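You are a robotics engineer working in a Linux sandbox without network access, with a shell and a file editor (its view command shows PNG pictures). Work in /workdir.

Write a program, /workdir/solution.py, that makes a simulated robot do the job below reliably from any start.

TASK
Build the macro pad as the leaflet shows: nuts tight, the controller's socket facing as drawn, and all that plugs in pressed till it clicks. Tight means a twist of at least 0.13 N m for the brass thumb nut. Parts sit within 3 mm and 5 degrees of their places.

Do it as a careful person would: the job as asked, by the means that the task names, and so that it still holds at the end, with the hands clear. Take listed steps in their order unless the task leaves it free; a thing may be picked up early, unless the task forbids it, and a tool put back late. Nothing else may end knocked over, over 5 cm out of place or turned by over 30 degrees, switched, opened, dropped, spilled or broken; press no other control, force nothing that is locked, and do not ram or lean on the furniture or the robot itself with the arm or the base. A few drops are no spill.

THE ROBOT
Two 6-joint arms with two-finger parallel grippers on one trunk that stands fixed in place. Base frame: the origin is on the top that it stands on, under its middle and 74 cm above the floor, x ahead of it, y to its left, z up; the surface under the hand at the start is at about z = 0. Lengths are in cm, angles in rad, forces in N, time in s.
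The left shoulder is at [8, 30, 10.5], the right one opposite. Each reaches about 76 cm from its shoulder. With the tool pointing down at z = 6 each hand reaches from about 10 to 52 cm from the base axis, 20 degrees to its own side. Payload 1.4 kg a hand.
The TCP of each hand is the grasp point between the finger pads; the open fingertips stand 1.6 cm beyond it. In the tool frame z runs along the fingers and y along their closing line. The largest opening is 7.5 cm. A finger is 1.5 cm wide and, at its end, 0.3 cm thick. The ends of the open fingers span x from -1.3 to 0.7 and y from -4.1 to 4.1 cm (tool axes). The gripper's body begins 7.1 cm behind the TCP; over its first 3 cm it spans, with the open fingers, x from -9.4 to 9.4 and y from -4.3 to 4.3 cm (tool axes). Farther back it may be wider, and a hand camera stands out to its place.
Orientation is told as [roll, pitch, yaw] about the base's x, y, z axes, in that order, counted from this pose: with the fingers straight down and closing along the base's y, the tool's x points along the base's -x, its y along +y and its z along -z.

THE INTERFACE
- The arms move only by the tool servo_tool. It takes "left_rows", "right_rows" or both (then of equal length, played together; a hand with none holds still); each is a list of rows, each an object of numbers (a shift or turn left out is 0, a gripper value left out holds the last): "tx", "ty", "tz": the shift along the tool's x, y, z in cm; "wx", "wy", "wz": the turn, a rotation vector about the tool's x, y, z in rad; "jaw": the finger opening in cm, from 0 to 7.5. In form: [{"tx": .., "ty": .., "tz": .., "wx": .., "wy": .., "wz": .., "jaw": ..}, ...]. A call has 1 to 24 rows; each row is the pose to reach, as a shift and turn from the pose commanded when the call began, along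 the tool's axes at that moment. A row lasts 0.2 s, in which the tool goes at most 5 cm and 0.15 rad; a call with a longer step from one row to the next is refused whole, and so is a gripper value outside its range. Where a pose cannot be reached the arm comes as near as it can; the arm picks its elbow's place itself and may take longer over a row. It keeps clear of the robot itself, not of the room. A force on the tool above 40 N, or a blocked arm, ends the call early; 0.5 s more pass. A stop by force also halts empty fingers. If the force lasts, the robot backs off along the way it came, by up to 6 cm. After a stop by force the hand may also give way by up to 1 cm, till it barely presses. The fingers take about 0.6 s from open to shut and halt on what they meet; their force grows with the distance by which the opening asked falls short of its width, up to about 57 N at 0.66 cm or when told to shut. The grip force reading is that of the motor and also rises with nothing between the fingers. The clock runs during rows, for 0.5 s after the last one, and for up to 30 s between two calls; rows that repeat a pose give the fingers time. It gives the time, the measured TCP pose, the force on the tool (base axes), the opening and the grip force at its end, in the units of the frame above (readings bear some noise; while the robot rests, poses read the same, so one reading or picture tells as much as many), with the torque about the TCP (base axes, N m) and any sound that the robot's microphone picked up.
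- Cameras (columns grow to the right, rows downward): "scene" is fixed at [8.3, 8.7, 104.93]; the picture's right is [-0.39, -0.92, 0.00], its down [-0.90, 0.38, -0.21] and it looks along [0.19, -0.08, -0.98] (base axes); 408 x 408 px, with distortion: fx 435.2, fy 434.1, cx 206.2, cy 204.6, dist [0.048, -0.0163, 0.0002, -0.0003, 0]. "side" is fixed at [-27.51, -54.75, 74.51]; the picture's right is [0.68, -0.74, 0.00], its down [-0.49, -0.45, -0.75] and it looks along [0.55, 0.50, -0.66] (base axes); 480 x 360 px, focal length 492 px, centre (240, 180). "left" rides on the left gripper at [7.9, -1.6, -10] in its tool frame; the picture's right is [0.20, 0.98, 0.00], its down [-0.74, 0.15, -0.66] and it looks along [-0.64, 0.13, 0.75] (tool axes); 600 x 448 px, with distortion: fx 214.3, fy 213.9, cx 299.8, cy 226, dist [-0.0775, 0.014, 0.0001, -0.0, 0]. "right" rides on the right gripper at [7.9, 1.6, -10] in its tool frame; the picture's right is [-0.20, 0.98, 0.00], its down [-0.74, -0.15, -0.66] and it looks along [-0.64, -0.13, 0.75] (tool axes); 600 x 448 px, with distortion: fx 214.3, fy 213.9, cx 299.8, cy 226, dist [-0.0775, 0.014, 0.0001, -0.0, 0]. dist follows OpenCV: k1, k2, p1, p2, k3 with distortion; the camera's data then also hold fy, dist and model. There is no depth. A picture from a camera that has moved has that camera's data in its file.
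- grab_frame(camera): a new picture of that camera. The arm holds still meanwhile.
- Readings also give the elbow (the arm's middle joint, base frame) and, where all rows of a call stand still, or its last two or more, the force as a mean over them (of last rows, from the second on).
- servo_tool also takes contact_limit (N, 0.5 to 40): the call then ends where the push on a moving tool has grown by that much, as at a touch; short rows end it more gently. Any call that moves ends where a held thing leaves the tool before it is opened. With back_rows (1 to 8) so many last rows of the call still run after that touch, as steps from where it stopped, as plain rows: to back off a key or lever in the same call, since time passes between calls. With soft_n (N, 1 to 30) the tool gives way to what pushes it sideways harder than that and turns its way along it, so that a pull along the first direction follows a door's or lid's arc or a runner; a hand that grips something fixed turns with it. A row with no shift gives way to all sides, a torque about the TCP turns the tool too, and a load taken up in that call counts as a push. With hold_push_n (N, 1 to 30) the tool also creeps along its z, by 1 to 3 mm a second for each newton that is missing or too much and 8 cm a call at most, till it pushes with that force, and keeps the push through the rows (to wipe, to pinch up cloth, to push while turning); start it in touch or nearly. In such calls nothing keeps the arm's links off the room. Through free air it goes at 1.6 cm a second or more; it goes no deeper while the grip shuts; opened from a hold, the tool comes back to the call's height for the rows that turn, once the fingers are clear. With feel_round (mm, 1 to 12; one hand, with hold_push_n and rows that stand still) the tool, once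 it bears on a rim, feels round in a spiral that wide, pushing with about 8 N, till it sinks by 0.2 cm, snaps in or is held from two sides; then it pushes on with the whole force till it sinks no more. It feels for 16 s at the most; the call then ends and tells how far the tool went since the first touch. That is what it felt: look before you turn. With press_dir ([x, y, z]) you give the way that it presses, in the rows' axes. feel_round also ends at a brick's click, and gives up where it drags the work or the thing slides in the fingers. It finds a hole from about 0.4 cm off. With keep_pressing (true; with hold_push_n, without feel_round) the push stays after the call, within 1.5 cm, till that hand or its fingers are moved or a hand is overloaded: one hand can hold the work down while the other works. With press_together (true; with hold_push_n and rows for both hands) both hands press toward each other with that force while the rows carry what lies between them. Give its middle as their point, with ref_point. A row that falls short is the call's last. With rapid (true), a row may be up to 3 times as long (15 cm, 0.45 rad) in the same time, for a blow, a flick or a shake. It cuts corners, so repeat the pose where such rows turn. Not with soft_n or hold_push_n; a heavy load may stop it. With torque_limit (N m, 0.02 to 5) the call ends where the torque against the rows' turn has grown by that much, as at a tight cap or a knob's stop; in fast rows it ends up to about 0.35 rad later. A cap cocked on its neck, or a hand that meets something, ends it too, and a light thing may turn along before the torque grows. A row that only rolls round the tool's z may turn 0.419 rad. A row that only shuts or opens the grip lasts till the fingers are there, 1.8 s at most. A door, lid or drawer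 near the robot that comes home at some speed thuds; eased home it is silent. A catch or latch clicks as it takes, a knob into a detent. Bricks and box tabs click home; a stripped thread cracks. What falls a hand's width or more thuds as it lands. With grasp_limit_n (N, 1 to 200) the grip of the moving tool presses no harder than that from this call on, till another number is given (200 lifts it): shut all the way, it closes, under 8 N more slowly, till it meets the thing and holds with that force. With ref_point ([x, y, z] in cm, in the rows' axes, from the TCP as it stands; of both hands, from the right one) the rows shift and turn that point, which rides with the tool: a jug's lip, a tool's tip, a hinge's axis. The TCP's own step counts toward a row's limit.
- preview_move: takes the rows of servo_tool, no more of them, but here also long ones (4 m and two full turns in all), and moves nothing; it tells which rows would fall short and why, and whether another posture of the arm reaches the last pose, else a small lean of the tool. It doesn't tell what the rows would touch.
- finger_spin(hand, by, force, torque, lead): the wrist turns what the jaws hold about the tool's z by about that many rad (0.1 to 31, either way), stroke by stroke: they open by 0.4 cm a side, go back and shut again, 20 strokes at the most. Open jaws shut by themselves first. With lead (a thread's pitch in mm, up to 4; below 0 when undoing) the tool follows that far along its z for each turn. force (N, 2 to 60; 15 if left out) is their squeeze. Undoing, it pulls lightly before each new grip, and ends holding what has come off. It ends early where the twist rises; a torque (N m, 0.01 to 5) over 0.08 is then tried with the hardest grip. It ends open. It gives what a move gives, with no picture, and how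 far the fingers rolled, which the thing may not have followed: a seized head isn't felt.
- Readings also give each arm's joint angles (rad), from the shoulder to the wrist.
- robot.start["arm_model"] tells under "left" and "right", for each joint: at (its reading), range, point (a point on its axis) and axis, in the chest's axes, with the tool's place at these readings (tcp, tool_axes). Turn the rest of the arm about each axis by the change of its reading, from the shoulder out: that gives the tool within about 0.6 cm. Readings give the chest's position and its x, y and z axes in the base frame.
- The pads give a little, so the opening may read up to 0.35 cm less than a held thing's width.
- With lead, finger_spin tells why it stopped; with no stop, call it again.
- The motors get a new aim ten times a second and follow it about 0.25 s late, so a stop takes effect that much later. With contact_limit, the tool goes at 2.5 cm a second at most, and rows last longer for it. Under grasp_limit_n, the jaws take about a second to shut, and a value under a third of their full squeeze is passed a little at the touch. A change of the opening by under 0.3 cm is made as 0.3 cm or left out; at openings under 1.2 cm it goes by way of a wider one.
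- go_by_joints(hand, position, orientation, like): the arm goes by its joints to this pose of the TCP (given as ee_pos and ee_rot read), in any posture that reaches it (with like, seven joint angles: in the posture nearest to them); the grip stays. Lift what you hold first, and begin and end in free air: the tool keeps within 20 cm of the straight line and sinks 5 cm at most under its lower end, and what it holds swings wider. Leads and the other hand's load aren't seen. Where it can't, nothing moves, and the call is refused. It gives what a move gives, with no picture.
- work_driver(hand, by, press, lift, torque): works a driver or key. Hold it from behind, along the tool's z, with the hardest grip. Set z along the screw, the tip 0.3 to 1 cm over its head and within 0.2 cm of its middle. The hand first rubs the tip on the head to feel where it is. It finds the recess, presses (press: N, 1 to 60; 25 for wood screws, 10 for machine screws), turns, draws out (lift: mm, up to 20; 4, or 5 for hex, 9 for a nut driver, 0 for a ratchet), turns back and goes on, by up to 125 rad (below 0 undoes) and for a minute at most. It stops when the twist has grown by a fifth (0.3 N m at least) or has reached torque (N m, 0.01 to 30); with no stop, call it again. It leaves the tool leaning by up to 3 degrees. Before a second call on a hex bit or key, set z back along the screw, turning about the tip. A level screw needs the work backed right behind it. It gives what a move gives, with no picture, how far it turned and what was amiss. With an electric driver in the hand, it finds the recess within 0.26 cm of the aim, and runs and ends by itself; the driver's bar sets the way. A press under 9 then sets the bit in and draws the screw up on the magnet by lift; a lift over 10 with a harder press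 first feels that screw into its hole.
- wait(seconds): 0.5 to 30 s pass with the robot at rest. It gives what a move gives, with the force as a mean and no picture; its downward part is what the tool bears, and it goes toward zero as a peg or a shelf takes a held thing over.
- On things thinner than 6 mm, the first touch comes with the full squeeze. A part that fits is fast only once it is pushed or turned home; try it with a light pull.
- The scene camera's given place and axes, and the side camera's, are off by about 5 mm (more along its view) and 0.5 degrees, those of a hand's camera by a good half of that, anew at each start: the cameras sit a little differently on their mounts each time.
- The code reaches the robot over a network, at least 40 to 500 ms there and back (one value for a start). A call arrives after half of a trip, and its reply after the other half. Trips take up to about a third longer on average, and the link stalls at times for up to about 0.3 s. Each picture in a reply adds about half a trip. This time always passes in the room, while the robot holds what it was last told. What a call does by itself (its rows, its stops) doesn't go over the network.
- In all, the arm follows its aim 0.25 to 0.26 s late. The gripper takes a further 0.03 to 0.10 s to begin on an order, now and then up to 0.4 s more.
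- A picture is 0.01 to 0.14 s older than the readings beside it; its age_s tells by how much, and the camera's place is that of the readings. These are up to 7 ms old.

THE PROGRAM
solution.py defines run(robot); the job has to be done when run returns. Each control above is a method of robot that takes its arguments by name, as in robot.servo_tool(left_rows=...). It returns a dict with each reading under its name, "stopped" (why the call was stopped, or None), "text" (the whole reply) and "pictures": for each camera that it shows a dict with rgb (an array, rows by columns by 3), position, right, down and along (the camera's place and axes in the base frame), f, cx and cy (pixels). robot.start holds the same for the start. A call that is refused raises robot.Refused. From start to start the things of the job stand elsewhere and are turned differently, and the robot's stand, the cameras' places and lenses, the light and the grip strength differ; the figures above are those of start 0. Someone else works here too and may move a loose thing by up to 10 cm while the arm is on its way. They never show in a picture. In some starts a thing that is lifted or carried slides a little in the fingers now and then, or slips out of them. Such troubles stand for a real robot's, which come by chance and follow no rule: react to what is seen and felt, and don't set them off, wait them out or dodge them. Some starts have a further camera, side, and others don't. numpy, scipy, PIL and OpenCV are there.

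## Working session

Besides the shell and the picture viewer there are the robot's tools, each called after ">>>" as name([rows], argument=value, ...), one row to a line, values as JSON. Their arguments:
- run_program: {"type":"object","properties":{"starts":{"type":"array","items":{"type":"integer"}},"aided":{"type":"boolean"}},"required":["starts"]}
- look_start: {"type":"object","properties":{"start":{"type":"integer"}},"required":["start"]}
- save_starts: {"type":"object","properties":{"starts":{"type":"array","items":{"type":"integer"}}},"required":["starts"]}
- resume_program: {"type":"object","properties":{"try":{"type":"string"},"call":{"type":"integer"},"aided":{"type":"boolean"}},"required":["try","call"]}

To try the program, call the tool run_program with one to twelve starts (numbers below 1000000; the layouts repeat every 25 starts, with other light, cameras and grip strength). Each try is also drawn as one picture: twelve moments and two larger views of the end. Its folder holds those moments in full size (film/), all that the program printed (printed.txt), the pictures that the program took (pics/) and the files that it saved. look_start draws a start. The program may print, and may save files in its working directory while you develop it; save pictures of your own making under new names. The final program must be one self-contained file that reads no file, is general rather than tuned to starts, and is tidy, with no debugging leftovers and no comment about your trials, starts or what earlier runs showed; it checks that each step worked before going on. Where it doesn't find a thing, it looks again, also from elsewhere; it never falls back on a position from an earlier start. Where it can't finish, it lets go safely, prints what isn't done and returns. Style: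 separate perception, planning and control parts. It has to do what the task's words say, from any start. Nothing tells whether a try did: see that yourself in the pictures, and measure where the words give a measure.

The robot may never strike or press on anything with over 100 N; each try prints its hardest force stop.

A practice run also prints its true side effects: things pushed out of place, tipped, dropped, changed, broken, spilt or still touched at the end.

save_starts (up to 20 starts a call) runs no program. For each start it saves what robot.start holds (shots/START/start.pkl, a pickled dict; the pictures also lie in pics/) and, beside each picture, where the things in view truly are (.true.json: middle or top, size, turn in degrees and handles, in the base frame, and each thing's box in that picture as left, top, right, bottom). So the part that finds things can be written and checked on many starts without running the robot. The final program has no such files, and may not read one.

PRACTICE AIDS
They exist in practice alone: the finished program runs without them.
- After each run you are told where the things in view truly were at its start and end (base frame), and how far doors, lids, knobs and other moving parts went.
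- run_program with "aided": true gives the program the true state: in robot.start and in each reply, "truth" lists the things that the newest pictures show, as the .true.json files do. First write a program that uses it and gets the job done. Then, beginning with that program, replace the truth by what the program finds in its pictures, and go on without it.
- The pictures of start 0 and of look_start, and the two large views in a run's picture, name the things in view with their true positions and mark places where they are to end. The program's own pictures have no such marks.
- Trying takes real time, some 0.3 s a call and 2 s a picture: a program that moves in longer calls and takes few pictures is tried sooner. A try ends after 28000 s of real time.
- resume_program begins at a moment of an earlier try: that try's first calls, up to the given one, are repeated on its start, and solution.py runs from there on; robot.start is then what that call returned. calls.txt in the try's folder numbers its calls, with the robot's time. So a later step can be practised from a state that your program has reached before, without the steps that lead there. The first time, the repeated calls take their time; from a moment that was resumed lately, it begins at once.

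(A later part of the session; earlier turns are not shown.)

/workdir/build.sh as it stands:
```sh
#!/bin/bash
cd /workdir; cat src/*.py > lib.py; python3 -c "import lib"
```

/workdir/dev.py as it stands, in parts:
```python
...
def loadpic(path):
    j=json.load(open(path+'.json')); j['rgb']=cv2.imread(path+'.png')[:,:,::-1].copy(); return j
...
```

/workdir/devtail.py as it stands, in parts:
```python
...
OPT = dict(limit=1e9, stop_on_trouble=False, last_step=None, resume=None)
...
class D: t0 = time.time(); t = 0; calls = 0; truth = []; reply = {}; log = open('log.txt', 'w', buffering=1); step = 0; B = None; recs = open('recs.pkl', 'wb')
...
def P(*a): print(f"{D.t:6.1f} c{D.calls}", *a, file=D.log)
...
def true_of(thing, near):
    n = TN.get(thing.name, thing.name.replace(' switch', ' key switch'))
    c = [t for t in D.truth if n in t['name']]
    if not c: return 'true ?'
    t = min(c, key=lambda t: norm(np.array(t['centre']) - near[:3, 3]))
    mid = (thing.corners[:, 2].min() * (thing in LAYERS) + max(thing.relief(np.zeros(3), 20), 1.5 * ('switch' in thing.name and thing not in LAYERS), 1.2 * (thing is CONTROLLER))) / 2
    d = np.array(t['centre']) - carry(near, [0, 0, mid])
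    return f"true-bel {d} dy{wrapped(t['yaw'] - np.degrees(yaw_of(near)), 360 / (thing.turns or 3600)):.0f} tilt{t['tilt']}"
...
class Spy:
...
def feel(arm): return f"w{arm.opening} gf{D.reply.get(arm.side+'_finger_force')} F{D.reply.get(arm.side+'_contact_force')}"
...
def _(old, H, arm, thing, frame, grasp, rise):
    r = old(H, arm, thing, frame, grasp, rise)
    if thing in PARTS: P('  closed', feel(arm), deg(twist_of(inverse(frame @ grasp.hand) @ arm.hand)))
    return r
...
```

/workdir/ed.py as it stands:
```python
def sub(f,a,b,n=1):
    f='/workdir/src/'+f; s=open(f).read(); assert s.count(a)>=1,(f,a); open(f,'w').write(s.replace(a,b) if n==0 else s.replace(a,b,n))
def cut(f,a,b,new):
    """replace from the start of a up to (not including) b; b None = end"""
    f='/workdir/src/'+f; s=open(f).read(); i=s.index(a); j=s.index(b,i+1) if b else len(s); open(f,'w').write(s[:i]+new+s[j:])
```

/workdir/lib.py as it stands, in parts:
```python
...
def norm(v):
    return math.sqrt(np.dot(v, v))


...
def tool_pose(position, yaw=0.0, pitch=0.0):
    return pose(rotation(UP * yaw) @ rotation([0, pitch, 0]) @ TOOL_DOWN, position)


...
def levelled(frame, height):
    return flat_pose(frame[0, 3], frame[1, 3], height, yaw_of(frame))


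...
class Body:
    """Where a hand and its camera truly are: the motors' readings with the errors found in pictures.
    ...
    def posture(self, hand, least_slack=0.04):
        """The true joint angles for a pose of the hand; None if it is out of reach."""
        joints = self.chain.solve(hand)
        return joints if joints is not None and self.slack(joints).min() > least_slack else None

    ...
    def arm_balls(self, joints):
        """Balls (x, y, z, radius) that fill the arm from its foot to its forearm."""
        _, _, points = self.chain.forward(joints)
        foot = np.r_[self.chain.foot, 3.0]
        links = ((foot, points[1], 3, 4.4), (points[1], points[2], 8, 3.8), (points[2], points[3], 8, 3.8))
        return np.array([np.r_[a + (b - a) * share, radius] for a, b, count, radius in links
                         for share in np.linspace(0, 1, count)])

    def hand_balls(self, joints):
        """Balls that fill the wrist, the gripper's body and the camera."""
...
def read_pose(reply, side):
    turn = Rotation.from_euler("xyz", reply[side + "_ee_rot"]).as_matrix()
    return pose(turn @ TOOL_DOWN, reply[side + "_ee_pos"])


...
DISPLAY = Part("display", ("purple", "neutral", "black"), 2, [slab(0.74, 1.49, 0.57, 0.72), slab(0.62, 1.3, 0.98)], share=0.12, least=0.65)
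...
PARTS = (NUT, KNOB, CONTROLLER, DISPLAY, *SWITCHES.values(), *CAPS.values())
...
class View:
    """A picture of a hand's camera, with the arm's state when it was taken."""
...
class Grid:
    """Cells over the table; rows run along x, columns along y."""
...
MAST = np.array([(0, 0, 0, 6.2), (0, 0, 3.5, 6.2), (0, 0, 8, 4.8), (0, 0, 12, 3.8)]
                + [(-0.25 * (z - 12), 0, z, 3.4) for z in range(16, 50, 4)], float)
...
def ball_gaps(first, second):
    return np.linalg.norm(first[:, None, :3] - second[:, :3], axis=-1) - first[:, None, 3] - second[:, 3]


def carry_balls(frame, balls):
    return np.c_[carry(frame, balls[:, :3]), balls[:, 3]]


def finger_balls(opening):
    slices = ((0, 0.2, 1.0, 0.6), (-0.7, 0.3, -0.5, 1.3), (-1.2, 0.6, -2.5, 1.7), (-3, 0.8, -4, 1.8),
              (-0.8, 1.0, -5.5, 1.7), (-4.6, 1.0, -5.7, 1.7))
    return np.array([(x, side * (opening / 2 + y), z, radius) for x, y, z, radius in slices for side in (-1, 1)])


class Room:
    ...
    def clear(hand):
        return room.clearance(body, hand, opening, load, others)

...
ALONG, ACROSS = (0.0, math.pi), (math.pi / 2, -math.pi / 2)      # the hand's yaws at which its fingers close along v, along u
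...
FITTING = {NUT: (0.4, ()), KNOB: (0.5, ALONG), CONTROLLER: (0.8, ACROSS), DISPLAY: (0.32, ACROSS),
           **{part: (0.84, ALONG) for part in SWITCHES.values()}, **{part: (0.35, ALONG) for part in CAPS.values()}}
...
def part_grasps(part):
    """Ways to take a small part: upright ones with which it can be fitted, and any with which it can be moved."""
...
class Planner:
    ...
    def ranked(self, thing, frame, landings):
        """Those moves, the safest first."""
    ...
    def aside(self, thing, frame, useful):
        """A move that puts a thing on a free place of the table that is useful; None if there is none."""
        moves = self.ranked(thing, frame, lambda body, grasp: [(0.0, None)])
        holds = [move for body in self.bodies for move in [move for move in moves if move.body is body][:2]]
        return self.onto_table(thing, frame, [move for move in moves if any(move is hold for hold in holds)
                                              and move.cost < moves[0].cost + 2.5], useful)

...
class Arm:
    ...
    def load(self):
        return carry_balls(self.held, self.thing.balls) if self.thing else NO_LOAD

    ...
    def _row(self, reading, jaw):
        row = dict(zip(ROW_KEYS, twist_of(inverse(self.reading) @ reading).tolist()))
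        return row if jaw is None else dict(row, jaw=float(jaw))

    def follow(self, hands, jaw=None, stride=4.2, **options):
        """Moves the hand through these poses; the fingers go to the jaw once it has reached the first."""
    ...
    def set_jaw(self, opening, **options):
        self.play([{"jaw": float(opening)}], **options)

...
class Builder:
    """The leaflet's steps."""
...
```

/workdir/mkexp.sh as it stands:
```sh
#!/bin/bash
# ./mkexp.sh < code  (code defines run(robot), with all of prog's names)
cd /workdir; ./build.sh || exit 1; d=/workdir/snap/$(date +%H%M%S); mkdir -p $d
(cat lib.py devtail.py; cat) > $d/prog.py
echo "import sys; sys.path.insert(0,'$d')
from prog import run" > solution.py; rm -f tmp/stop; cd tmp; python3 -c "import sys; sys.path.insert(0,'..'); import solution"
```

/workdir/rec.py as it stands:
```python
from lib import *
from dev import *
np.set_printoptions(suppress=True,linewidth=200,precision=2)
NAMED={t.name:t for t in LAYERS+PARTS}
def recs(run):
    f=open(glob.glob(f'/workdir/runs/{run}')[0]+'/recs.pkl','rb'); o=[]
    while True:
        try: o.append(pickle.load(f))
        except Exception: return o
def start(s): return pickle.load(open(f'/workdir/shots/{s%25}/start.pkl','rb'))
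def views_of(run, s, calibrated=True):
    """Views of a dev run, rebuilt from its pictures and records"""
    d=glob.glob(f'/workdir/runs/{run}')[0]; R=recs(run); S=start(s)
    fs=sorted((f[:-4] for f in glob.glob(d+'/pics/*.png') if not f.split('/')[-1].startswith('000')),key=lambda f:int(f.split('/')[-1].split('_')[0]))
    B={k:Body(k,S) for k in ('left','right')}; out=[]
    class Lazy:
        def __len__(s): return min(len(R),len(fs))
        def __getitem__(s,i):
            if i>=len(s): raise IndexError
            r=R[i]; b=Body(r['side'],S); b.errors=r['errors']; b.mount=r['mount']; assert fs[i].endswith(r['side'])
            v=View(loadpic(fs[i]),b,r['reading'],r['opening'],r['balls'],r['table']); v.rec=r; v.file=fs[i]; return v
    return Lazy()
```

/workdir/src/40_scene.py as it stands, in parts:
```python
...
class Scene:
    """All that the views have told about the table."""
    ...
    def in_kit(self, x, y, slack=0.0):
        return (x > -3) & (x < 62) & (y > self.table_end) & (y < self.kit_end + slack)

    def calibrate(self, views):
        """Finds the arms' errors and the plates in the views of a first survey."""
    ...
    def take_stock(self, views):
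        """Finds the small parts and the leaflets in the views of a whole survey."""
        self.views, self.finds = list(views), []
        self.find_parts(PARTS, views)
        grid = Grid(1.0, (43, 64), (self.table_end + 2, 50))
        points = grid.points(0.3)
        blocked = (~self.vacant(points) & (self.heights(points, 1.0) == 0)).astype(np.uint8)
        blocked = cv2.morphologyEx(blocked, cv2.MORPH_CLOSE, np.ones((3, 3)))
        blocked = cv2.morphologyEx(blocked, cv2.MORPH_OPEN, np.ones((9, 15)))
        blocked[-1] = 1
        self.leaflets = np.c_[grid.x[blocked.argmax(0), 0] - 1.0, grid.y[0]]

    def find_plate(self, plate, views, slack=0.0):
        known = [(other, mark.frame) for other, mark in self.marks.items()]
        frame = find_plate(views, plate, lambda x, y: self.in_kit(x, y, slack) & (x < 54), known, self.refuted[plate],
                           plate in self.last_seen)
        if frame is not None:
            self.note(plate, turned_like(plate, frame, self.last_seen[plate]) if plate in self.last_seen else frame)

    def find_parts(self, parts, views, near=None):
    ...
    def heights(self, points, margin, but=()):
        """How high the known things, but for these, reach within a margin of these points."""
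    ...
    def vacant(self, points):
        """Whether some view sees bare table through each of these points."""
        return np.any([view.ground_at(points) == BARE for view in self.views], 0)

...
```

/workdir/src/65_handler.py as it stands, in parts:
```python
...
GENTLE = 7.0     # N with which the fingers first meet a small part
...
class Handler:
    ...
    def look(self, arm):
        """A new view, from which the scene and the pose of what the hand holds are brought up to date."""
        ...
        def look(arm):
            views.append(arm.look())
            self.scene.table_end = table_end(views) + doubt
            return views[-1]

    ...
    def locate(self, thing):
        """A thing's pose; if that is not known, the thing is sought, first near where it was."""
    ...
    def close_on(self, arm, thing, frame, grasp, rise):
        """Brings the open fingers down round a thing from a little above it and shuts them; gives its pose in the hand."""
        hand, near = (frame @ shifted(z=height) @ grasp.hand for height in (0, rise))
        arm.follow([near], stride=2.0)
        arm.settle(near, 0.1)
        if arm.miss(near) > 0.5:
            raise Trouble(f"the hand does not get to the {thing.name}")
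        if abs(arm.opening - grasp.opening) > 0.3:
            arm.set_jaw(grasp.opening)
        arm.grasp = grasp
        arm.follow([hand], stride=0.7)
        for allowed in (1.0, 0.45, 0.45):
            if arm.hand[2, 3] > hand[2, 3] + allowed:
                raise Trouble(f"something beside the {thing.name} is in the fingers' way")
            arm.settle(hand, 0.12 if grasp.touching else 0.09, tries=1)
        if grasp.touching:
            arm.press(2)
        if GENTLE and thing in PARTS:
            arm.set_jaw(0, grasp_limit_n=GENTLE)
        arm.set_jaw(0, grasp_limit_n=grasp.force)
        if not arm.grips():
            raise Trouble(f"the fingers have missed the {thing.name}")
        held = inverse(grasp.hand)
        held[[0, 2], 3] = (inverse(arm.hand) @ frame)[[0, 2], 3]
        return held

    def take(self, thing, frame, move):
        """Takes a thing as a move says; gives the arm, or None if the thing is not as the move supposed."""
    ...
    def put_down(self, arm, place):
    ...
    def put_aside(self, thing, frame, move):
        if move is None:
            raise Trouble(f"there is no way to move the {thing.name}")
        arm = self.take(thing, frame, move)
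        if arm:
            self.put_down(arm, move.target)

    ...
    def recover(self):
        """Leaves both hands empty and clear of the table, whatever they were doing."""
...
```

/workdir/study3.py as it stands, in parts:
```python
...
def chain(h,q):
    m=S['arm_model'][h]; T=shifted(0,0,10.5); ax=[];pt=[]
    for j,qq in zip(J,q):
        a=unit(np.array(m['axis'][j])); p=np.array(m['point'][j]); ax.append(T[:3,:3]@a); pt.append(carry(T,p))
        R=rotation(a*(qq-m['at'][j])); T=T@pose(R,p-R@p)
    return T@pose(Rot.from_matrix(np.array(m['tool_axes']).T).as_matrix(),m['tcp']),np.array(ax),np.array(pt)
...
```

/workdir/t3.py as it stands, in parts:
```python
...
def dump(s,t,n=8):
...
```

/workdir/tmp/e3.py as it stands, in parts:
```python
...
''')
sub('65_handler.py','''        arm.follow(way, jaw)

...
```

```bash
cd /workdir; python3 - <<'E'
from ed import *
cut('40_scene.py', "        self.views, self.finds = list(views), []\n", "    def find_plate(self, plate", '''        self.views, self.finds = list(views), []
        grid = Grid(1.0, (43, 64), (self.table_end + 2, 50))
        points = grid.points(0.3)
        blocked = (~self.vacant(points) & (self.heights(points, 1.0) == 0)).astype(np.uint8)
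        blocked = cv2.morphologyEx(blocked, cv2.MORPH_CLOSE, np.ones((3, 3)))
        blocked = cv2.morphologyEx(blocked, cv2.MORPH_OPEN, np.ones((9, 15)))
        blocked[-1] = 1
        self.leaflets = np.c_[grid.x[blocked.argmax(0), 0] - 1.0, grid.y[0]]
        self.find_parts(PARTS, views)

''')
E
./build.sh; cat > toff2.py <<'E'
from rec import *
import sys
def survey(run,s):
    V=views_of(run,s); S=start(s); R=recs(run); B={k:Body(k,S) for k in ('right','left')}; last={}; vs=[]
    d=glob.glob(f'/workdir/runs/{run}')[0]
    for k in B:
        v=View(loadpic(d+'/pics/000_'+k) if os.path.exists(d+'/pics/000_'+k+'.png') else S['pictures'][k],B[k],read_pose(S,k),7.5,np.vstack([MAST])); last[k]=v.table; vs.append(v)
    for i,r in enumerate(R):
        if r['errors'].any(): break
        v=View(loadpic(V[i].file),B[r['side']],r['reading'],r['opening'],r['balls'],last[r['side']]); last[r['side']]=v.table; vs.append(v)
    sc=Scene(list(B.values())); sc.calibrate(vs); return sc,vs
if __name__=='__main__':
  for run in sys.argv[1:]:
    s=int(run.split('start')[1]); sc,vs=survey(run,s)
    print(run,len(vs),sc.table_end,round(sc.kit_end),[p.name[:4] for p in sc.marks]); L=sc.leaflets[sc.leaflets[:,1]<sc.kit_end+8]; print('  leaf',L[0,1],L[::2,0].astype(int).tolist())
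    print('  ',*[f"{f.part.name} {f.score:.2f} {f.frame[:2,3].round(0)};" for f in sc.finds if f.frame[0,3]>44 or f.score<.75], len(sc.finds))
E
python3 toff2.py 038_start21 035_start1 & python3 toff2.py 038_start8 038_start23 > tmp/o2; wait; cat tmp/o2
```

```text
Traceback (most recent call last):
  File "/workdir/toff2.py", line 14, in <module>
    s=int(run.split('start')[1]); sc,vs=survey(run,s)
                                        ~~~~~~^^^^^^^
  File "/workdir/toff2.py", line 7, in survey
    v=View(loadpic(d+'/pics/000_'+k) if os.path.exists(d+'/pics/000_'+k+'.png') else S['pictures'][k],B[k],read_pose(S,k),7.5,np.vstack([MAST])); last[k]=v.table; vs.append(v)
                                        ^^
NameError: name 'os' is not defined. Did you mean: 's'? Or did you forget to import 'os'?
Traceback (most recent call last):
  File "/workdir/toff2.py", line 14, in <module>
    s=int(run.split('start')[1]); sc,vs=survey(run,s)
                                        ~~~~~~^^^^^^^
  File "/workdir/toff2.py", line 7, in survey
    v=View(loadpic(d+'/pics/000_'+k) if os.path.exists(d+'/pics/000_'+k+'.png') else S['pictures'][k],B[k],read_pose(S,k),7.5,np.vstack([MAST])); last[k]=v.table; vs.append(v)
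                                        ^^
NameError: name 'os' is not defined. Did you mean: 's'? Or did you forget to import 'os'?
```

```bash
cd /workdir; sed -i 's/^import sys/import sys,os/' toff2.py; python3 toff2.py 038_start21 035_start1 & python3 toff2.py 038_start8 038_start23 > tmp/o2; wait; cat tmp/o2; python3 - <<'E'
import json,glob
for s in range(25):
    T={}
    for f in glob.glob(f'/workdir/shots/{s}/**/*.true.json',recursive=True):
        d=json.load(open(f)); 
        for t in (d if isinstance(d,list) else d.get('things',[])): T[t['name'],round(t['centre'][0]),round(t['centre'][1])]=t
    print(s,[(k[0][:14],k[1],k[2]) for k in T if k[1]>=50 or 'leaf' in k[0]])
E
```

```text
038_start21 18 -55.0 20 ['top ', 'swit', 'circ', 'spac', 'cork', 'base']
  leaf -53.0 [62, 62, 62, 62, 62, 62, 50, 50, 50, 49, 49, 49, 49, 48, 48, 48, 47, 47, 46, 46, 46, 46, 46, 46, 46, 46, 46, 47, 58, 62, 62, 62, 62, 62, 62, 62, 62, 62, 62, 62, 62]
   yellow keycap 0.96 [54. 10.]; controller 0.74 [ 33. -13.]; nut 0.65 [ 56. -20.]; blue switch 0.62 [ 56. -22.]; 15
035_start1 18 -75.0 -1 ['top ', 'swit', 'circ', 'spac', 'cork', 'base']
  leaf -73.0 [62, 62, 62, 62, 62, 50, 50, 50, 50, 50, 50, 50, 50, 50, 50, 50, 50, 50, 50, 50, 50, 50, 50, 50, 50, 50, 50, 62, 62, 62, 62, 62, 62, 62, 62, 62, 62, 62, 62, 62, 62]
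   green keycap 0.95 [ 56. -15.]; blue keycap 0.92 [ 47. -44.]; knob 0.87 [ 50. -65.]; knob 0.73 [ 23. -16.]; blue switch 0.69 [ 59. -45.]; controller 0.67 [  6. -52.]; green switch 0.59 [ 58. -58.]; 16
038_start8 18 -45.0 30 ['top ', 'swit', 'circ', 'spac', 'cork', 'base']
  leaf -43.0 [62, 62, 62, 62, 62, 62, 62, 62, 62, 62, 62, 52, 52, 52, 51, 51, 51, 51, 51, 50, 50, 50, 50, 50, 49, 49, 49, 49, 49, 49, 49, 49, 62, 62, 62, 62, 62, 62, 62, 62, 62]
   yellow keycap 0.97 [46. 16.]; yellow switch 0.92 [ 45. -40.]; blue switch 0.81 [ 50. -28.]; controller 0.67 [11. -8.]; 12
038_start23 18 -55.0 19 ['top ', 'swit', 'circ', 'spac', 'cork', 'base']
  leaf -53.0 [62, 62, 62, 62, 62, 62, 62, 62, 47, 47, 47, 47, 47, 47, 47, 47, 47, 47, 47, 47, 47, 47, 47, 47, 47, 47, 47, 47, 47, 62, 62, 62, 62, 62, 62, 62, 62, 62, 62, 62, 62]
   red switch 0.94 [ 46. -45.]; green keycap 0.90 [45.  9.]; nut 0.89 [ 47. -42.]; yellow keycap 0.75 [45. -1.]; display 0.70 [ 57. -13.]; nut 0.60 [ 57. -16.]; 15
0 []
1 []
2 []
3 []
4 []
5 []
6 [('yellow key swi', 50, -46)]
7 []
8 [('blue key switc', 50, -28)]
9 []
10 []
11 []
12 [('brass thumb nu', 54, 3), ('yellow keycap', 50, 4)]
13 [('brass thumb nu', 51, 15)]
14 [('brass thumb nu', 52, -38), ('brass thumb nu', 54, 18)]
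15 []
16 [('small display', 50, -69)]
17 [('blue controlle', 51, -8)]
18 []
19 []
20 []
21 [('yellow keycap', 54, 10)]
22 []
23 []
24 []
```

```bash
cd /workdir; python3 - <<'E'
from ed import *
sub('40_scene.py', '''        return (x > -3) & (x < 62) & (y > self.table_end) & (y < self.kit_end + slack)''',
'''        behind = np.interp(y, *self.leaflets.T[::-1]) + 4      # what seems to lie farther off is printed on a leaflet
        return (x > -3) & (x < np.minimum(behind, 62)) & (y > self.table_end) & (y < self.kit_end + slack)''')
E
grep -n "in_kit" src/*; grep -E "finds|knob" runs/035_start1/log.txt | cut -c1-700 | head -12; grep -h "knob" runs/036_start1/log.txt | cut -c1-200 | head
```

```text
src/40_scene.py:42:    def in_kit(self, x, y, slack=0.0):
src/40_scene.py:83:        frame = find_plate(views, plate, lambda x, y: self.in_kit(x, y, slack) & (x < 54), known, self.refuted[plate],
src/40_scene.py:90:            return self.in_kit(x, y) if near is None else self.in_kit(x, y, 10) & (np.hypot(x - near[0, 3], y - near[1, 3]) < 14)
  77.5 c35 finds red switch 0.98 [ 29. -22.]; green keycap 0.95 [ 56. -15.]; yellow switch 0.94 [ 34. -42.]; red keycap 0.94 [ 16. -10.]; nut 0.93 [ 31. -18.]; green switch 0.92 [ 18. -41.]; blue keycap 0.92 [ 47. -44.]; yellow keycap 0.88 [ 32. -29.]; display 0.87 [ 31. -63.]; nut 0.86 [ 30. -34.]; knob 0.86 [ 50. -65.]; blue switch 0.80 [ 24. -62.]; knob 0.73 [ 23. -16.]; blue switch 0.69 [ 59. -45.]; controller 0.67 [  6. -52.]; green switch 0.59 [ 58. -58.];
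 414.9 c198 finds red keycap 0.99 [ 16. -10.]; green keycap 0.97 [ 56. -15.]; knob 0.97 [ 51. -66.]; yellow switch 0.96 [ 34. -42.]; red switch 0.96 [ 29. -22.]; blue keycap 0.94 [ 47. -44.]; yellow keycap 0.93 [ 32. -29.]; display 0.91 [ 31. -63.]; nut 0.91 [ 31. -18.]; blue switch 0.89 [ 24. -62.]; green switch 0.88 [ 18. -41.]; nut 0.85 [ 30. -34.]; controller 0.80 [  6. -52.]; knob 0.72 [ 57. -37.];
1138.0 c615 ===== 22 plug in the knob (real 2255 s, cpu 41)
1138.0 c615 take knob [ 50.77 -65.51   0.  ] y8 t0.0 right cost 4.5 yaw 0 at [-1.    0.    1.88] pitch 40 fit=False touch=False
1158.5 c628 put knob [ 32. -50.   0.] y8 t0.0
1160.5 c629 put knob [ 32. -56.   0.] y8 t0.0
1174.6 c637 take knob [ 31.8  -55.77   0.  ] y8 t0.0 right cost 0.0 yaw -150 at [0.   0.   2.06] pitch 0 fit=True touch=False
```

```bash
cd /workdir; python3 - <<'E'
from ed import *
sub('40_scene.py', '''        behind = np.interp(y, *self.leaflets.T[::-1]) + 4      # what seems to lie farther off is printed on a leaflet
        return (x > -3) & (x < np.minimum(behind, 62)) & (y > self.table_end) & (y < self.kit_end + slack)''',
'''        return (x > -3) & (x < 62) & (y > self.table_end) & (y < self.kit_end + slack)''')
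sub('40_scene.py', '''            return self.in_kit(x, y) if near is None else self.in_kit(x, y, 10) & (np.hypot(x - near[0, 3], y - near[1, 3]) < 14)
''', '''            printed = x > np.interp(y, *self.leaflets.T[::-1]) + 4      # on a leaflet
            return ~printed & (self.in_kit(x, y) if near is None else self.in_kit(x, y, 10) & (np.hypot(x - near[0, 3], y - near[1, 3]) < 14))
''')
sub('65_handler.py', "if GENTLE and thing in PARTS:", "if thing in PARTS:")
E
cat > tmp/exp3.py <<'E'
def run(robot):
  spy = Spy(robot); start = int(os.getcwd().split('start')[-1].split('/')[0]); OPT['limit'] = 600
  try:
    D.B = B = Builder(spy); H = B.handler
    if start == 4:
        arm = H.right; rng = np.random.default_rng(1); out = []; b = arm.body
        arm.follow([tool_pose([26, -30, 11], 0)])
        while len(out) < 700:
            r, a = rng.uniform(7, 13), rng.uniform(-1.9, 1.9); spot = b.chain.foot + r * np.array([math.cos(a), math.sin(a)])
            lean = rng.uniform(0, 0.9); yaw = a + rng.choice([0, 1]) * rng.normal(0, 0.6)
            hand = tool_pose([*spot, rng.uniform(1.5, 8)], yaw, lean * rng.choice([1, -1])); J = b.posture(hand, 0.04)
            if J is None: continue
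            links, gr = b.arm_balls(J), b.hand_balls(J); jaw = rng.choice([3.0, 3.0, 7.0])
            gap = ball_gaps(np.vstack([gr[:-2], carry_balls(hand, finger_balls(jaw))]), np.vstack([links[:10], MAST])).min()
            if not -0.7 < gap < 3.2: continue
            t = robot.preview_move(right_rows=[arm._row(hand, jaw)])['text']; out.append((hand, J, jaw, gap, t))
            if len(out) < 25: P(round(gap, 1), t)
            if time.time() - D.t0 > 550: break
        pickle.dump(out, open('prev.pkl', 'wb')); return
    H.survey(); S = B.scene; part = DISPLAY
    variants = [(ACROSS, .32, 15), (ALONG, .4, 15), (ACROSS, .12, 15), (ALONG, .4, 15), (ACROSS, .5, 15), (ACROSS, .32, 7)]
    for rep in range(12):
        yaws, tips, force = variants[(rep + start) % 6]
        FITTING[DISPLAY] = (tips, ACROSS); part_grasps.cache_clear()
        for g in part_grasps(part):
            if g.fitting: g.force = force
        try:
            H.recover(); f = H.locate(part); B.planner.tried.clear()
            m = B.planner.ranked(part, f, lambda b, g: [(0, None)] if g.fitting and g.yaw in yaws else [])
            if not m or m[0].cost > 2.5:
                H.put_aside(part, f, B.planner.aside(part, f, lambda p: 20 < norm(p[:2, 3] - [6, -30]) < 32)); continue
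            arm = H.take(part, f, m[0])
            if arm:
                P('TILT', 'along' if yaws is ALONG else 'across', tips, force, arm.opening, true_of(part, arm.hand @ arm.held))
                for more in (25, 200) if yaws is ALONG else (22,):
                    arm.set_jaw(0, grasp_limit_n=more); arm.look(); P('  TILT+', more, feel(arm), true_of(part, arm.hand @ arm.held))
                H.put_down(arm, levelled(f, 0))
        except Trouble: pass
  except BaseException: P('EXCEPTION', traceback.format_exc())
  finally: P('end real', time.time() - D.t0)
E
./mkexp.sh < tmp/exp3.py
```

```text
(no output)
```

>>> run_program(starts=[4,3,12,19,21,22,24,0], aided=true)

```text
start 4: the program ran to its end; ended at 56 s after 701 calls; force stops 0; side effects: none; picture: runs/039_start4/film.png
truly, at the start (base frame, cm): macro pad base middle [24.2, -38.0, 1.6], turned -90.0 degrees; cork sheet middle [38.3, -38.7, 1.3], turned -87.0 degrees; green circuit board middle [26.6, -66.8, 2.3], turned -19.0 degrees; white spacer middle [39.6, -61.5, 1.3], turned -90.0 degrees; macro pad switch plate middle [23.9, -14.7, 1.4], turned -87.0 degrees; orange top frame middle [37.2, -15.1, 1.4], turned -80.0 degrees; brass thumb nut middle [31.6, -41.9, 0.7], turned -157.0 degrees; brass thumb nut middle [44.9, -15.4, 0.7], turned -163.0 degrees; blue controller board middle [33.2, -54.4, 0.6], turned -173.0 degrees; small display middle [45.6, -55.7, 0.5], turned 35.0 degrees; red key switch middle [17.0, -40.1, 0.8], turned -153.0 degrees; yellow key switch middle [12.0, -56.3, 0.8], turned 144.0 degrees; green key switch middle [13.6, -48.8, 0.8], turned -49.0 degrees; blue key switch middle [31.0, -30.1, 0.8], turned 64.0 degrees; red keycap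 middle [10.5, -20.4, 0.6], turned 30.0 degrees; green keycap middle [15.9, -5.5, 0.6], turned -137.0 degrees
truly, at the end (base frame, cm): macro pad base middle [24.2, -38.0, 1.6], turned -90.0 degrees; cork sheet middle [38.3, -38.7, 1.3], turned -87.0 degrees; green circuit board middle [26.6, -66.8, 2.3], turned -19.0 degrees; white spacer middle [39.6, -61.5, 1.3], turned -90.0 degrees; macro pad switch plate middle [23.9, -14.7, 1.4], turned -87.0 degrees; orange top frame middle [37.2, -15.1, 1.4], turned -80.0 degrees; brass thumb nut middle [31.6, -41.9, 0.7], turned -157.0 degrees; brass thumb nut middle [44.9, -15.4, 0.7], turned -163.0 degrees; blue controller board middle [33.2, -54.4, 0.6], turned -173.0 degrees; small display middle [45.6, -55.7, 0.5], turned 35.0 degrees; red key switch middle [17.0, -40.1, 0.8], turned -153.0 degrees; yellow key switch middle [12.0, -56.3, 0.8], turned 144.0 degrees; green key switch middle [13.6, -48.8, 0.8], turned -49.0 degrees; blue key switch middle [31.0, -30.1, 0.8], turned 64.0 degrees; red keycap middle [10.5, -20.4, 0.6], turned 30.0 degrees; green keycap middle [15.9, -5.5, 0.6], turned -137.0 degrees

start 3: the program ran to its end; ended at 393 s after 261 calls; force stops 0; side effects: none; picture: runs/039_start3/film.png
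truly, at the start (base frame, cm): macro pad base middle [12.3, -12.4, 1.6], turned -19.0 degrees; cork sheet middle [39.6, -18.0, 1.3], turned -90.0 degrees; green circuit board middle [16.6, -30.1, 1.1], turned 96.0 degrees; white spacer middle [42.1, -41.5, 0.8], turned -86.0 degrees; macro pad switch plate middle [24.1, 5.2, 1.4], turned -88.0 degrees; orange top frame middle [39.6, 5.5, 1.4], turned -90.0 degrees; brass thumb nut middle [16.8, -49.7, 0.7], turned 168.0 degrees; brass thumb nut middle [9.7, -0.9, 0.7], turned 87.0 degrees; blue controller board middle [15.4, 11.7, 0.6], turned 152.0 degrees; small display middle [22.2, -28.2, 0.5], turned -180.0 degrees; red key switch middle [32.8, -25.6, 0.8], turned 64.0 degrees; yellow key switch middle [32.9, -44.8, 0.8], turned -109.0 degrees; green key switch middle [27.8, -38.4, 0.8], turned -87.0 degrees; blue key switch middle [35.0, -30.8, 0.8], turned 156.0 degrees; red keycap middle [31.9, 12.7, 0.6], turned -19.0 degrees; yellow keycap middle [30.0, -16.5, 0.6], turned 2.0 degrees
truly, at the end (base frame, cm): macro pad base middle [12.3, -12.4, 1.6], turned -19.0 degrees; cork sheet middle [39.6, -18.0, 1.3], turned -90.0 degrees; green circuit board middle [16.6, -30.1, 1.1], turned 96.0 degrees; white spacer middle [42.1, -41.5, 0.8], turned -86.0 degrees; macro pad switch plate middle [24.1, 5.2, 1.4], turned -88.0 degrees; orange top frame middle [39.6, 5.5, 1.4], turned -90.0 degrees; brass thumb nut middle [16.8, -49.7, 0.7], turned 168.0 degrees; brass thumb nut middle [9.7, -0.9, 0.7], turned 87.0 degrees; blue controller board middle [15.4, 11.7, 0.6], turned 152.0 degrees; small display middle [22.8, -28.1, 0.5], turned -177.0 degrees; red key switch middle [32.8, -25.6, 0.8], turned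 64.0 degrees; yellow key switch middle [32.9, -44.8, 0.8], turned -109.0 degrees; green key switch middle [27.8, -38.4, 0.8], turned -87.0 degrees; blue key switch middle [35.0, -30.8, 0.8], turned 156.0 degrees; red keycap middle [31.9, 12.7, 0.6], turned -19.0 degrees; yellow keycap middle [30.0, -16.5, 0.6], turned 2.0 degrees

start 12: the program ran to its end; ended at 319 s after 219 calls; force stops 0; side effects: none; picture: runs/039_start12/film.png
truly, at the start (base frame, cm): macro pad base middle [23.3, -21.1, 1.6], turned -94.0 degrees; cork sheet middle [37.9, -17.9, 1.3], turned -94.0 degrees; green circuit board middle [20.6, -40.8, 1.1], turned -15.0 degrees; white spacer middle [39.6, -41.5, 1.3], turned -90.0 degrees; macro pad switch plate middle [25.9, 5.5, 1.4], turned -93.0 degrees; orange top frame middle [39.0, 4.8, 1.4], turned -94.0 degrees; brass thumb nut middle [33.3, -52.8, 0.7], turned -49.0 degrees; brass thumb nut middle [53.6, 3.1, 0.7], turned -166.0 degrees; blue controller board middle [31.1, -14.9, 0.6], turned -28.0 degrees; small display middle [10.3, 2.8, 0.5], turned -77.0 degrees; red key switch middle [6.6, -16.7, 0.8], turned 135.0 degrees; green key switch middle [46.6, -0.2, 0.8], turned -54.0 degrees; blue key switch middle [29.2, -50.3, 0.8], turned 29.0 degrees; red keycap middle [31.2, -23.3, 0.6], turned 169.0 degrees; yellow keycap middle [49.8, 4.0, 0.6], turned -80.0 degrees; green keycap middle [12.0, -7.8, 0.6], turned 2.0 degrees
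truly, at the end (base frame, cm): macro pad base middle [23.3, -21.1, 1.6], turned -94.0 degrees; cork sheet middle [37.9, -17.9, 1.3], turned -94.0 degrees; green circuit board middle [20.6, -40.8, 1.1], turned -15.0 degrees; white spacer middle [39.6, -41.5, 1.3], turned -90.0 degrees; macro pad switch plate middle [25.9, 5.5, 1.4], turned -93.0 degrees; orange top frame middle [39.0, 4.8, 1.4], turned -94.0 degrees; brass thumb nut middle [33.3, -52.8, 0.7], turned -49.0 degrees; brass thumb nut middle [53.6, 3.1, 0.7], turned -166.0 degrees; blue controller board middle [31.1, -14.9, 0.6], turned -28.0 degrees; small display middle [18.2, -3.3, 0.5], turned -44.0 degrees; red key switch middle [6.6, -16.7, 0.8], turned 135.0 degrees; yellow key switch middle [22.6, -49.5, 0.8], turned -178.0 degrees; green key switch middle [46.6, -0.2, 0.8], turned -54.0 degrees; blue key switch middle [29.2, -50.3, 0.8], turned 29.0 degrees; red keycap middle [31.2, -23.3, 0.6], turned 169.0 degrees; yellow keycap middle [49.8, 4.0, 0.6], turned -80.0 degrees

start 19: the program ran to its end; ended at 332 s after 273 calls; force stops 0; side effects: none; picture: runs/039_start19/film.png
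truly, at the start (base frame, cm): macro pad base middle [24.2, -18.0, 1.6], turned -90.0 degrees; cork sheet middle [39.6, -18.0, 1.3], turned -90.0 degrees; green circuit board middle [19.5, -41.9, 1.9], turned 61.0 degrees; white spacer middle [42.2, -41.1, 0.8], turned -91.0 degrees; macro pad switch plate middle [25.3, 5.1, 1.4], turned -86.0 degrees; orange top frame middle [39.6, 5.5, 1.4], turned -90.0 degrees; brass thumb nut middle [31.3, -38.7, 0.7], turned 38.0 degrees; brass thumb nut middle [34.1, -15.5, 0.7], turned 23.0 degrees; blue controller board middle [12.8, -18.2, 0.6], turned 4.0 degrees; small display middle [32.4, -20.3, 0.5], turned 2.0 degrees; red key switch middle [18.7, -14.8, 0.8], turned -71.0 degrees; yellow key switch middle [30.9, -25.2, 0.8], turned 94.0 degrees; green key switch middle [12.5, -7.7, 0.8], turned -149.0 degrees; blue key switch middle [36.0, -30.7, 0.8], turned -146.0 degrees; red keycap middle [33.9, -6.9, 0.6], turned -62.0 degrees; yellow keycap middle [44.7, 11.5, 0.6], turned 159.0 degrees
truly, at the end (base frame, cm):

start 21: the program ran to its end; ended at 398 s after 280 calls; force stops 0; side effects: none; picture: runs/039_start21/film.png
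truly, at the start (base frame, cm): macro pad base middle [25.5, -19.4, 1.6], turned -87.0 degrees; cork sheet middle [39.6, -18.0, 1.3], turned -90.0 degrees; green circuit board middle [21.1, -43.8, 1.9], turned 165.0 degrees; white spacer middle [39.6, -41.5, 1.3], turned -90.0 degrees; macro pad switch plate middle [25.4, 4.6, 1.4], turned -89.0 degrees; orange top frame middle [39.6, 5.5, 1.4], turned -90.0 degrees; brass thumb nut middle [34.1, -23.3, 0.7], turned -158.0 degrees; brass thumb nut middle [33.1, 3.8, 0.7], turned -16.0 degrees; blue controller board middle [32.6, -13.4, 0.6], turned -61.0 degrees; small display middle [14.9, 2.3, 0.5], turned -166.0 degrees; red key switch middle [15.5, -35.1, 0.8], turned 61.0 degrees; yellow key switch middle [15.3, -26.3, 0.8], turned -47.0 degrees; green key switch middle [21.2, -39.0, 0.8], turned -122.0 degrees; blue key switch middle [28.2, -34.7, 0.8], turned 118.0 degrees; red keycap middle [11.0, -17.0, 0.6], turned -77.0 degrees; yellow keycap middle [53.8, 9.7, 0.6], turned -60.0 degrees
truly, at the end (base frame, cm): macro pad base middle [25.5, -19.4, 1.6], turned -87.0 degrees; cork sheet middle [39.6, -18.0, 1.3], turned -90.0 degrees; green circuit board middle [21.1, -43.8, 1.9], turned 165.0 degrees; white spacer middle [39.6, -41.5, 1.3], turned -90.0 degrees; macro pad switch plate middle [25.4, 4.6, 1.4], turned -89.0 degrees; orange top frame middle [39.6, 5.5, 1.4], turned -90.0 degrees; brass thumb nut middle [34.1, -23.3, 0.7], turned -158.0 degrees; brass thumb nut middle [33.1, 3.8, 0.7], turned -16.0 degrees; blue controller board middle [32.6, -13.4, 0.6], turned -61.0 degrees; small display middle [14.7, 2.6, 0.5], turned 15.0 degrees; red key switch middle [15.5, -35.1, 0.8], turned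 61.0 degrees; yellow key switch middle [15.3, -26.3, 0.8], turned -47.0 degrees; green key switch middle [21.2, -39.0, 0.8], turned -122.0 degrees; blue key switch middle [28.2, -34.7, 0.8], turned 118.0 degrees; red keycap middle [11.0, -17.0, 0.6], turned -77.0 degrees; yellow keycap middle [53.8, 9.7, 0.6], turned -60.0 degrees

start 22: the program ran to its end; ended at 405 s after 288 calls; force stops 0; side effects: none; picture: runs/039_start22/film.png
truly, at the start (base frame, cm): macro pad base middle [18.8, -14.0, 1.6], turned -174.0 degrees; cork sheet middle [39.6, -8.0, 1.3], turned -90.0 degrees; green circuit board middle [21.9, -30.8, 2.3], turned 106.0 degrees; white spacer middle [40.1, -30.8, 1.3], turned -87.0 degrees; macro pad switch plate middle [27.3, 15.2, 1.4], turned -88.0 degrees; orange top frame middle [36.4, 15.6, 0.8], turned -87.0 degrees; brass thumb nut middle [32.7, -9.8, 0.7], turned 1.0 degrees; brass thumb nut middle [32.6, -0.1, 0.7], turned -76.0 degrees; blue controller board middle [8.4, 6.4, 0.6], turned -125.0 degrees; small display middle [32.7, -25.3, 0.5], turned -34.0 degrees; red key switch middle [32.7, -14.8, 0.8], turned -130.0 degrees; yellow key switch middle [28.7, -35.3, 0.8], turned -122.0 degrees; green key switch middle [24.5, -2.0, 0.8], turned 2.0 degrees; blue key switch middle [21.3, -0.4, 0.8], turned -99.0 degrees; red keycap middle [14.2, 6.8, 0.6], turned 11.0 degrees; yellow keycap middle [27.1, -5.8, 0.6], turned -112.0 degrees
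truly, at the end (base frame, cm): macro pad base middle [18.8, -14.0, 1.6], turned -174.0 degrees; cork sheet middle [39.6, -8.0, 1.3], turned -90.0 degrees; green circuit board middle [21.9, -30.8, 2.3], turned 106.0 degrees; white spacer middle [40.1, -30.8, 1.3], turned -87.0 degrees; macro pad switch plate middle [27.3, 15.2, 1.4], turned -88.0 degrees; orange top frame middle [36.4, 15.6, 0.8], turned -87.0 degrees; brass thumb nut middle [32.7, -9.8, 0.7], turned 1.0 degrees; brass thumb nut middle [32.6, -0.1, 0.7], turned -76.0 degrees; blue controller board middle [8.4, 6.4, 0.6], turned -125.0 degrees; small display middle [32.8, -25.3, 0.5], turned -33.0 degrees; red key switch middle [32.7, -14.8, 0.8], turned -130.0 degrees; yellow key switch middle [28.7, -35.3, 0.8], turned -122.0 degrees; green key switch middle [24.5, -2.0, 0.8], turned 2.0 degrees; blue key switch middle [21.3, -0.4, 0.8], turned -99.0 degrees; red keycap middle [14.2, 6.8, 0.6], turned 11.0 degrees; yellow keycap middle [27.1, -5.8, 0.6], turned -112.0 degrees

start 24: the program ran to its end; ended at 320 s after 238 calls; force stops 0; side effects: none; picture: runs/039_start24/film.png
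truly, at the start (base frame, cm): macro pad base middle [15.8, -15.2, 1.6], turned -10.0 degrees; cork sheet middle [39.6, -8.0, 1.3], turned -90.0 degrees; green circuit board middle [35.8, -36.1, 2.4], turned 173.0 degrees; white spacer middle [39.8, -31.3, 1.3], turned -91.0 degrees; macro pad switch plate middle [27.1, 11.3, 1.4], turned -90.0 degrees; orange top frame middle [37.8, 15.3, 0.8], turned -90.0 degrees; brass thumb nut middle [34.0, -39.5, 0.7], turned 174.0 degrees; brass thumb nut middle [24.4, -5.7, 0.7], turned 151.0 degrees; blue controller board middle [31.0, -11.6, 0.6], turned 22.0 degrees; small display middle [45.7, -0.5, 0.5], turned -176.0 degrees; red key switch middle [32.6, -44.4, 0.8], turned -102.0 degrees; yellow key switch middle [27.6, -29.1, 0.8], turned 98.0 degrees; green key switch middle [18.8, -7.7, 0.8], turned 70.0 degrees; blue key switch middle [30.6, -32.5, 0.8], turned 172.0 degrees; red keycap middle [9.0, 13.8, 0.6], turned 148.0 degrees; yellow keycap middle [16.6, 0.1, 0.6], turned -50.0 degrees
truly, at the end (base frame, cm): macro pad base middle [15.8, -15.2, 1.6], turned -10.0 degrees; cork sheet middle [39.6, -8.0, 1.3], turned -90.0 degrees; green circuit board middle [35.8, -36.1, 2.4], turned 173.0 degrees; white spacer middle [39.8, -31.3, 1.3], turned -91.0 degrees; macro pad switch plate middle [27.1, 11.3, 1.4], turned -90.0 degrees; orange top frame middle [37.8, 15.3, 0.8], turned -90.0 degrees; brass thumb nut middle [34.0, -39.5, 0.7], turned 174.0 degrees; brass thumb nut middle [24.4, -5.7, 0.7], turned 151.0 degrees; blue controller board middle [31.0, -11.6, 0.6], turned 22.0 degrees; small display middle [30.7, -18.8, 0.5], turned -5.0 degrees; red key switch middle [32.6, -44.4, 0.8], turned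 -102.0 degrees; yellow key switch middle [27.6, -29.1, 0.8], turned 98.0 degrees; green key switch middle [18.8, -7.7, 0.8], turned 70.0 degrees; blue key switch middle [30.6, -32.5, 0.8], turned 172.0 degrees; red keycap middle [9.0, 13.8, 0.6], turned 148.0 degrees; yellow keycap middle [16.6, 0.1, 0.6], turned -50.0 degrees

start 0: the program ran to its end; ended at 366 s after 273 calls; force stops 0; side effects: none; picture: runs/039_start0/film.png
truly, at the start (base frame, cm): macro pad base middle [16.6, -5.4, 1.6], turned 5.0 degrees; cork sheet middle [39.6, -8.0, 1.3], turned -90.0 degrees; green circuit board middle [28.8, -26.6, 2.4], turned -23.0 degrees; white spacer middle [39.1, -31.6, 1.3], turned -87.0 degrees; macro pad switch plate middle [24.5, 13.0, 1.4], turned -87.0 degrees; orange top frame middle [39.6, 15.5, 1.4], turned -90.0 degrees; brass thumb nut middle [46.7, -38.0, 0.7], turned -114.0 degrees; brass thumb nut middle [30.6, 11.4, 0.7], turned 44.0 degrees; blue controller board middle [28.1, -15.5, 0.6], turned -151.0 degrees; small display middle [7.1, 9.0, 0.5], turned 38.0 degrees; red key switch middle [46.5, -28.1, 0.8], turned 164.0 degrees; yellow key switch middle [21.0, -17.4, 0.8], turned 162.0 degrees; green key switch middle [31.6, 3.0, 0.8], turned -57.0 degrees; blue key switch middle [33.3, -10.3, 0.8], turned -74.0 degrees; red keycap middle [17.5, 5.0, 0.6], turned 142.0 degrees; yellow keycap middle [33.3, -2.3, 0.6], turned 136.0 degrees
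truly, at the end (base frame, cm): macro pad base middle [16.6, -5.4, 1.6], turned 5.0 degrees; cork sheet middle [39.6, -8.0, 1.3], turned -90.0 degrees; green circuit board middle [28.8, -26.6, 2.4], turned -23.0 degrees; white spacer middle [39.1, -31.6, 1.3], turned -87.0 degrees; macro pad switch plate middle [24.5, 13.0, 1.4], turned -87.0 degrees; orange top frame middle [39.6, 15.5, 1.4], turned -90.0 degrees; brass thumb nut middle [46.7, -38.0, 0.7], turned -114.0 degrees; brass thumb nut middle [30.6, 11.4, 0.7], turned 44.0 degrees; blue controller board middle [28.1, -15.5, 0.6], turned -151.0 degrees; small display middle [21.5, -12.7, 0.5], turned 57.0 degrees; red key switch middle [46.5, -28.1, 0.8], turned 164.0 degrees; yellow key switch middle [21.0, -17.4, 0.8], turned 162.0 degrees; green key switch middle [31.6, 3.0, 0.8], turned -57.0 degrees; blue key switch middle [33.3, -10.3, 0.8], turned -74.0 degrees; red keycap middle [17.5, 5.0, 0.6], turned 142.0 degrees; yellow keycap middle [33.3, -2.3, 0.6], turned 136.0 degrees
```

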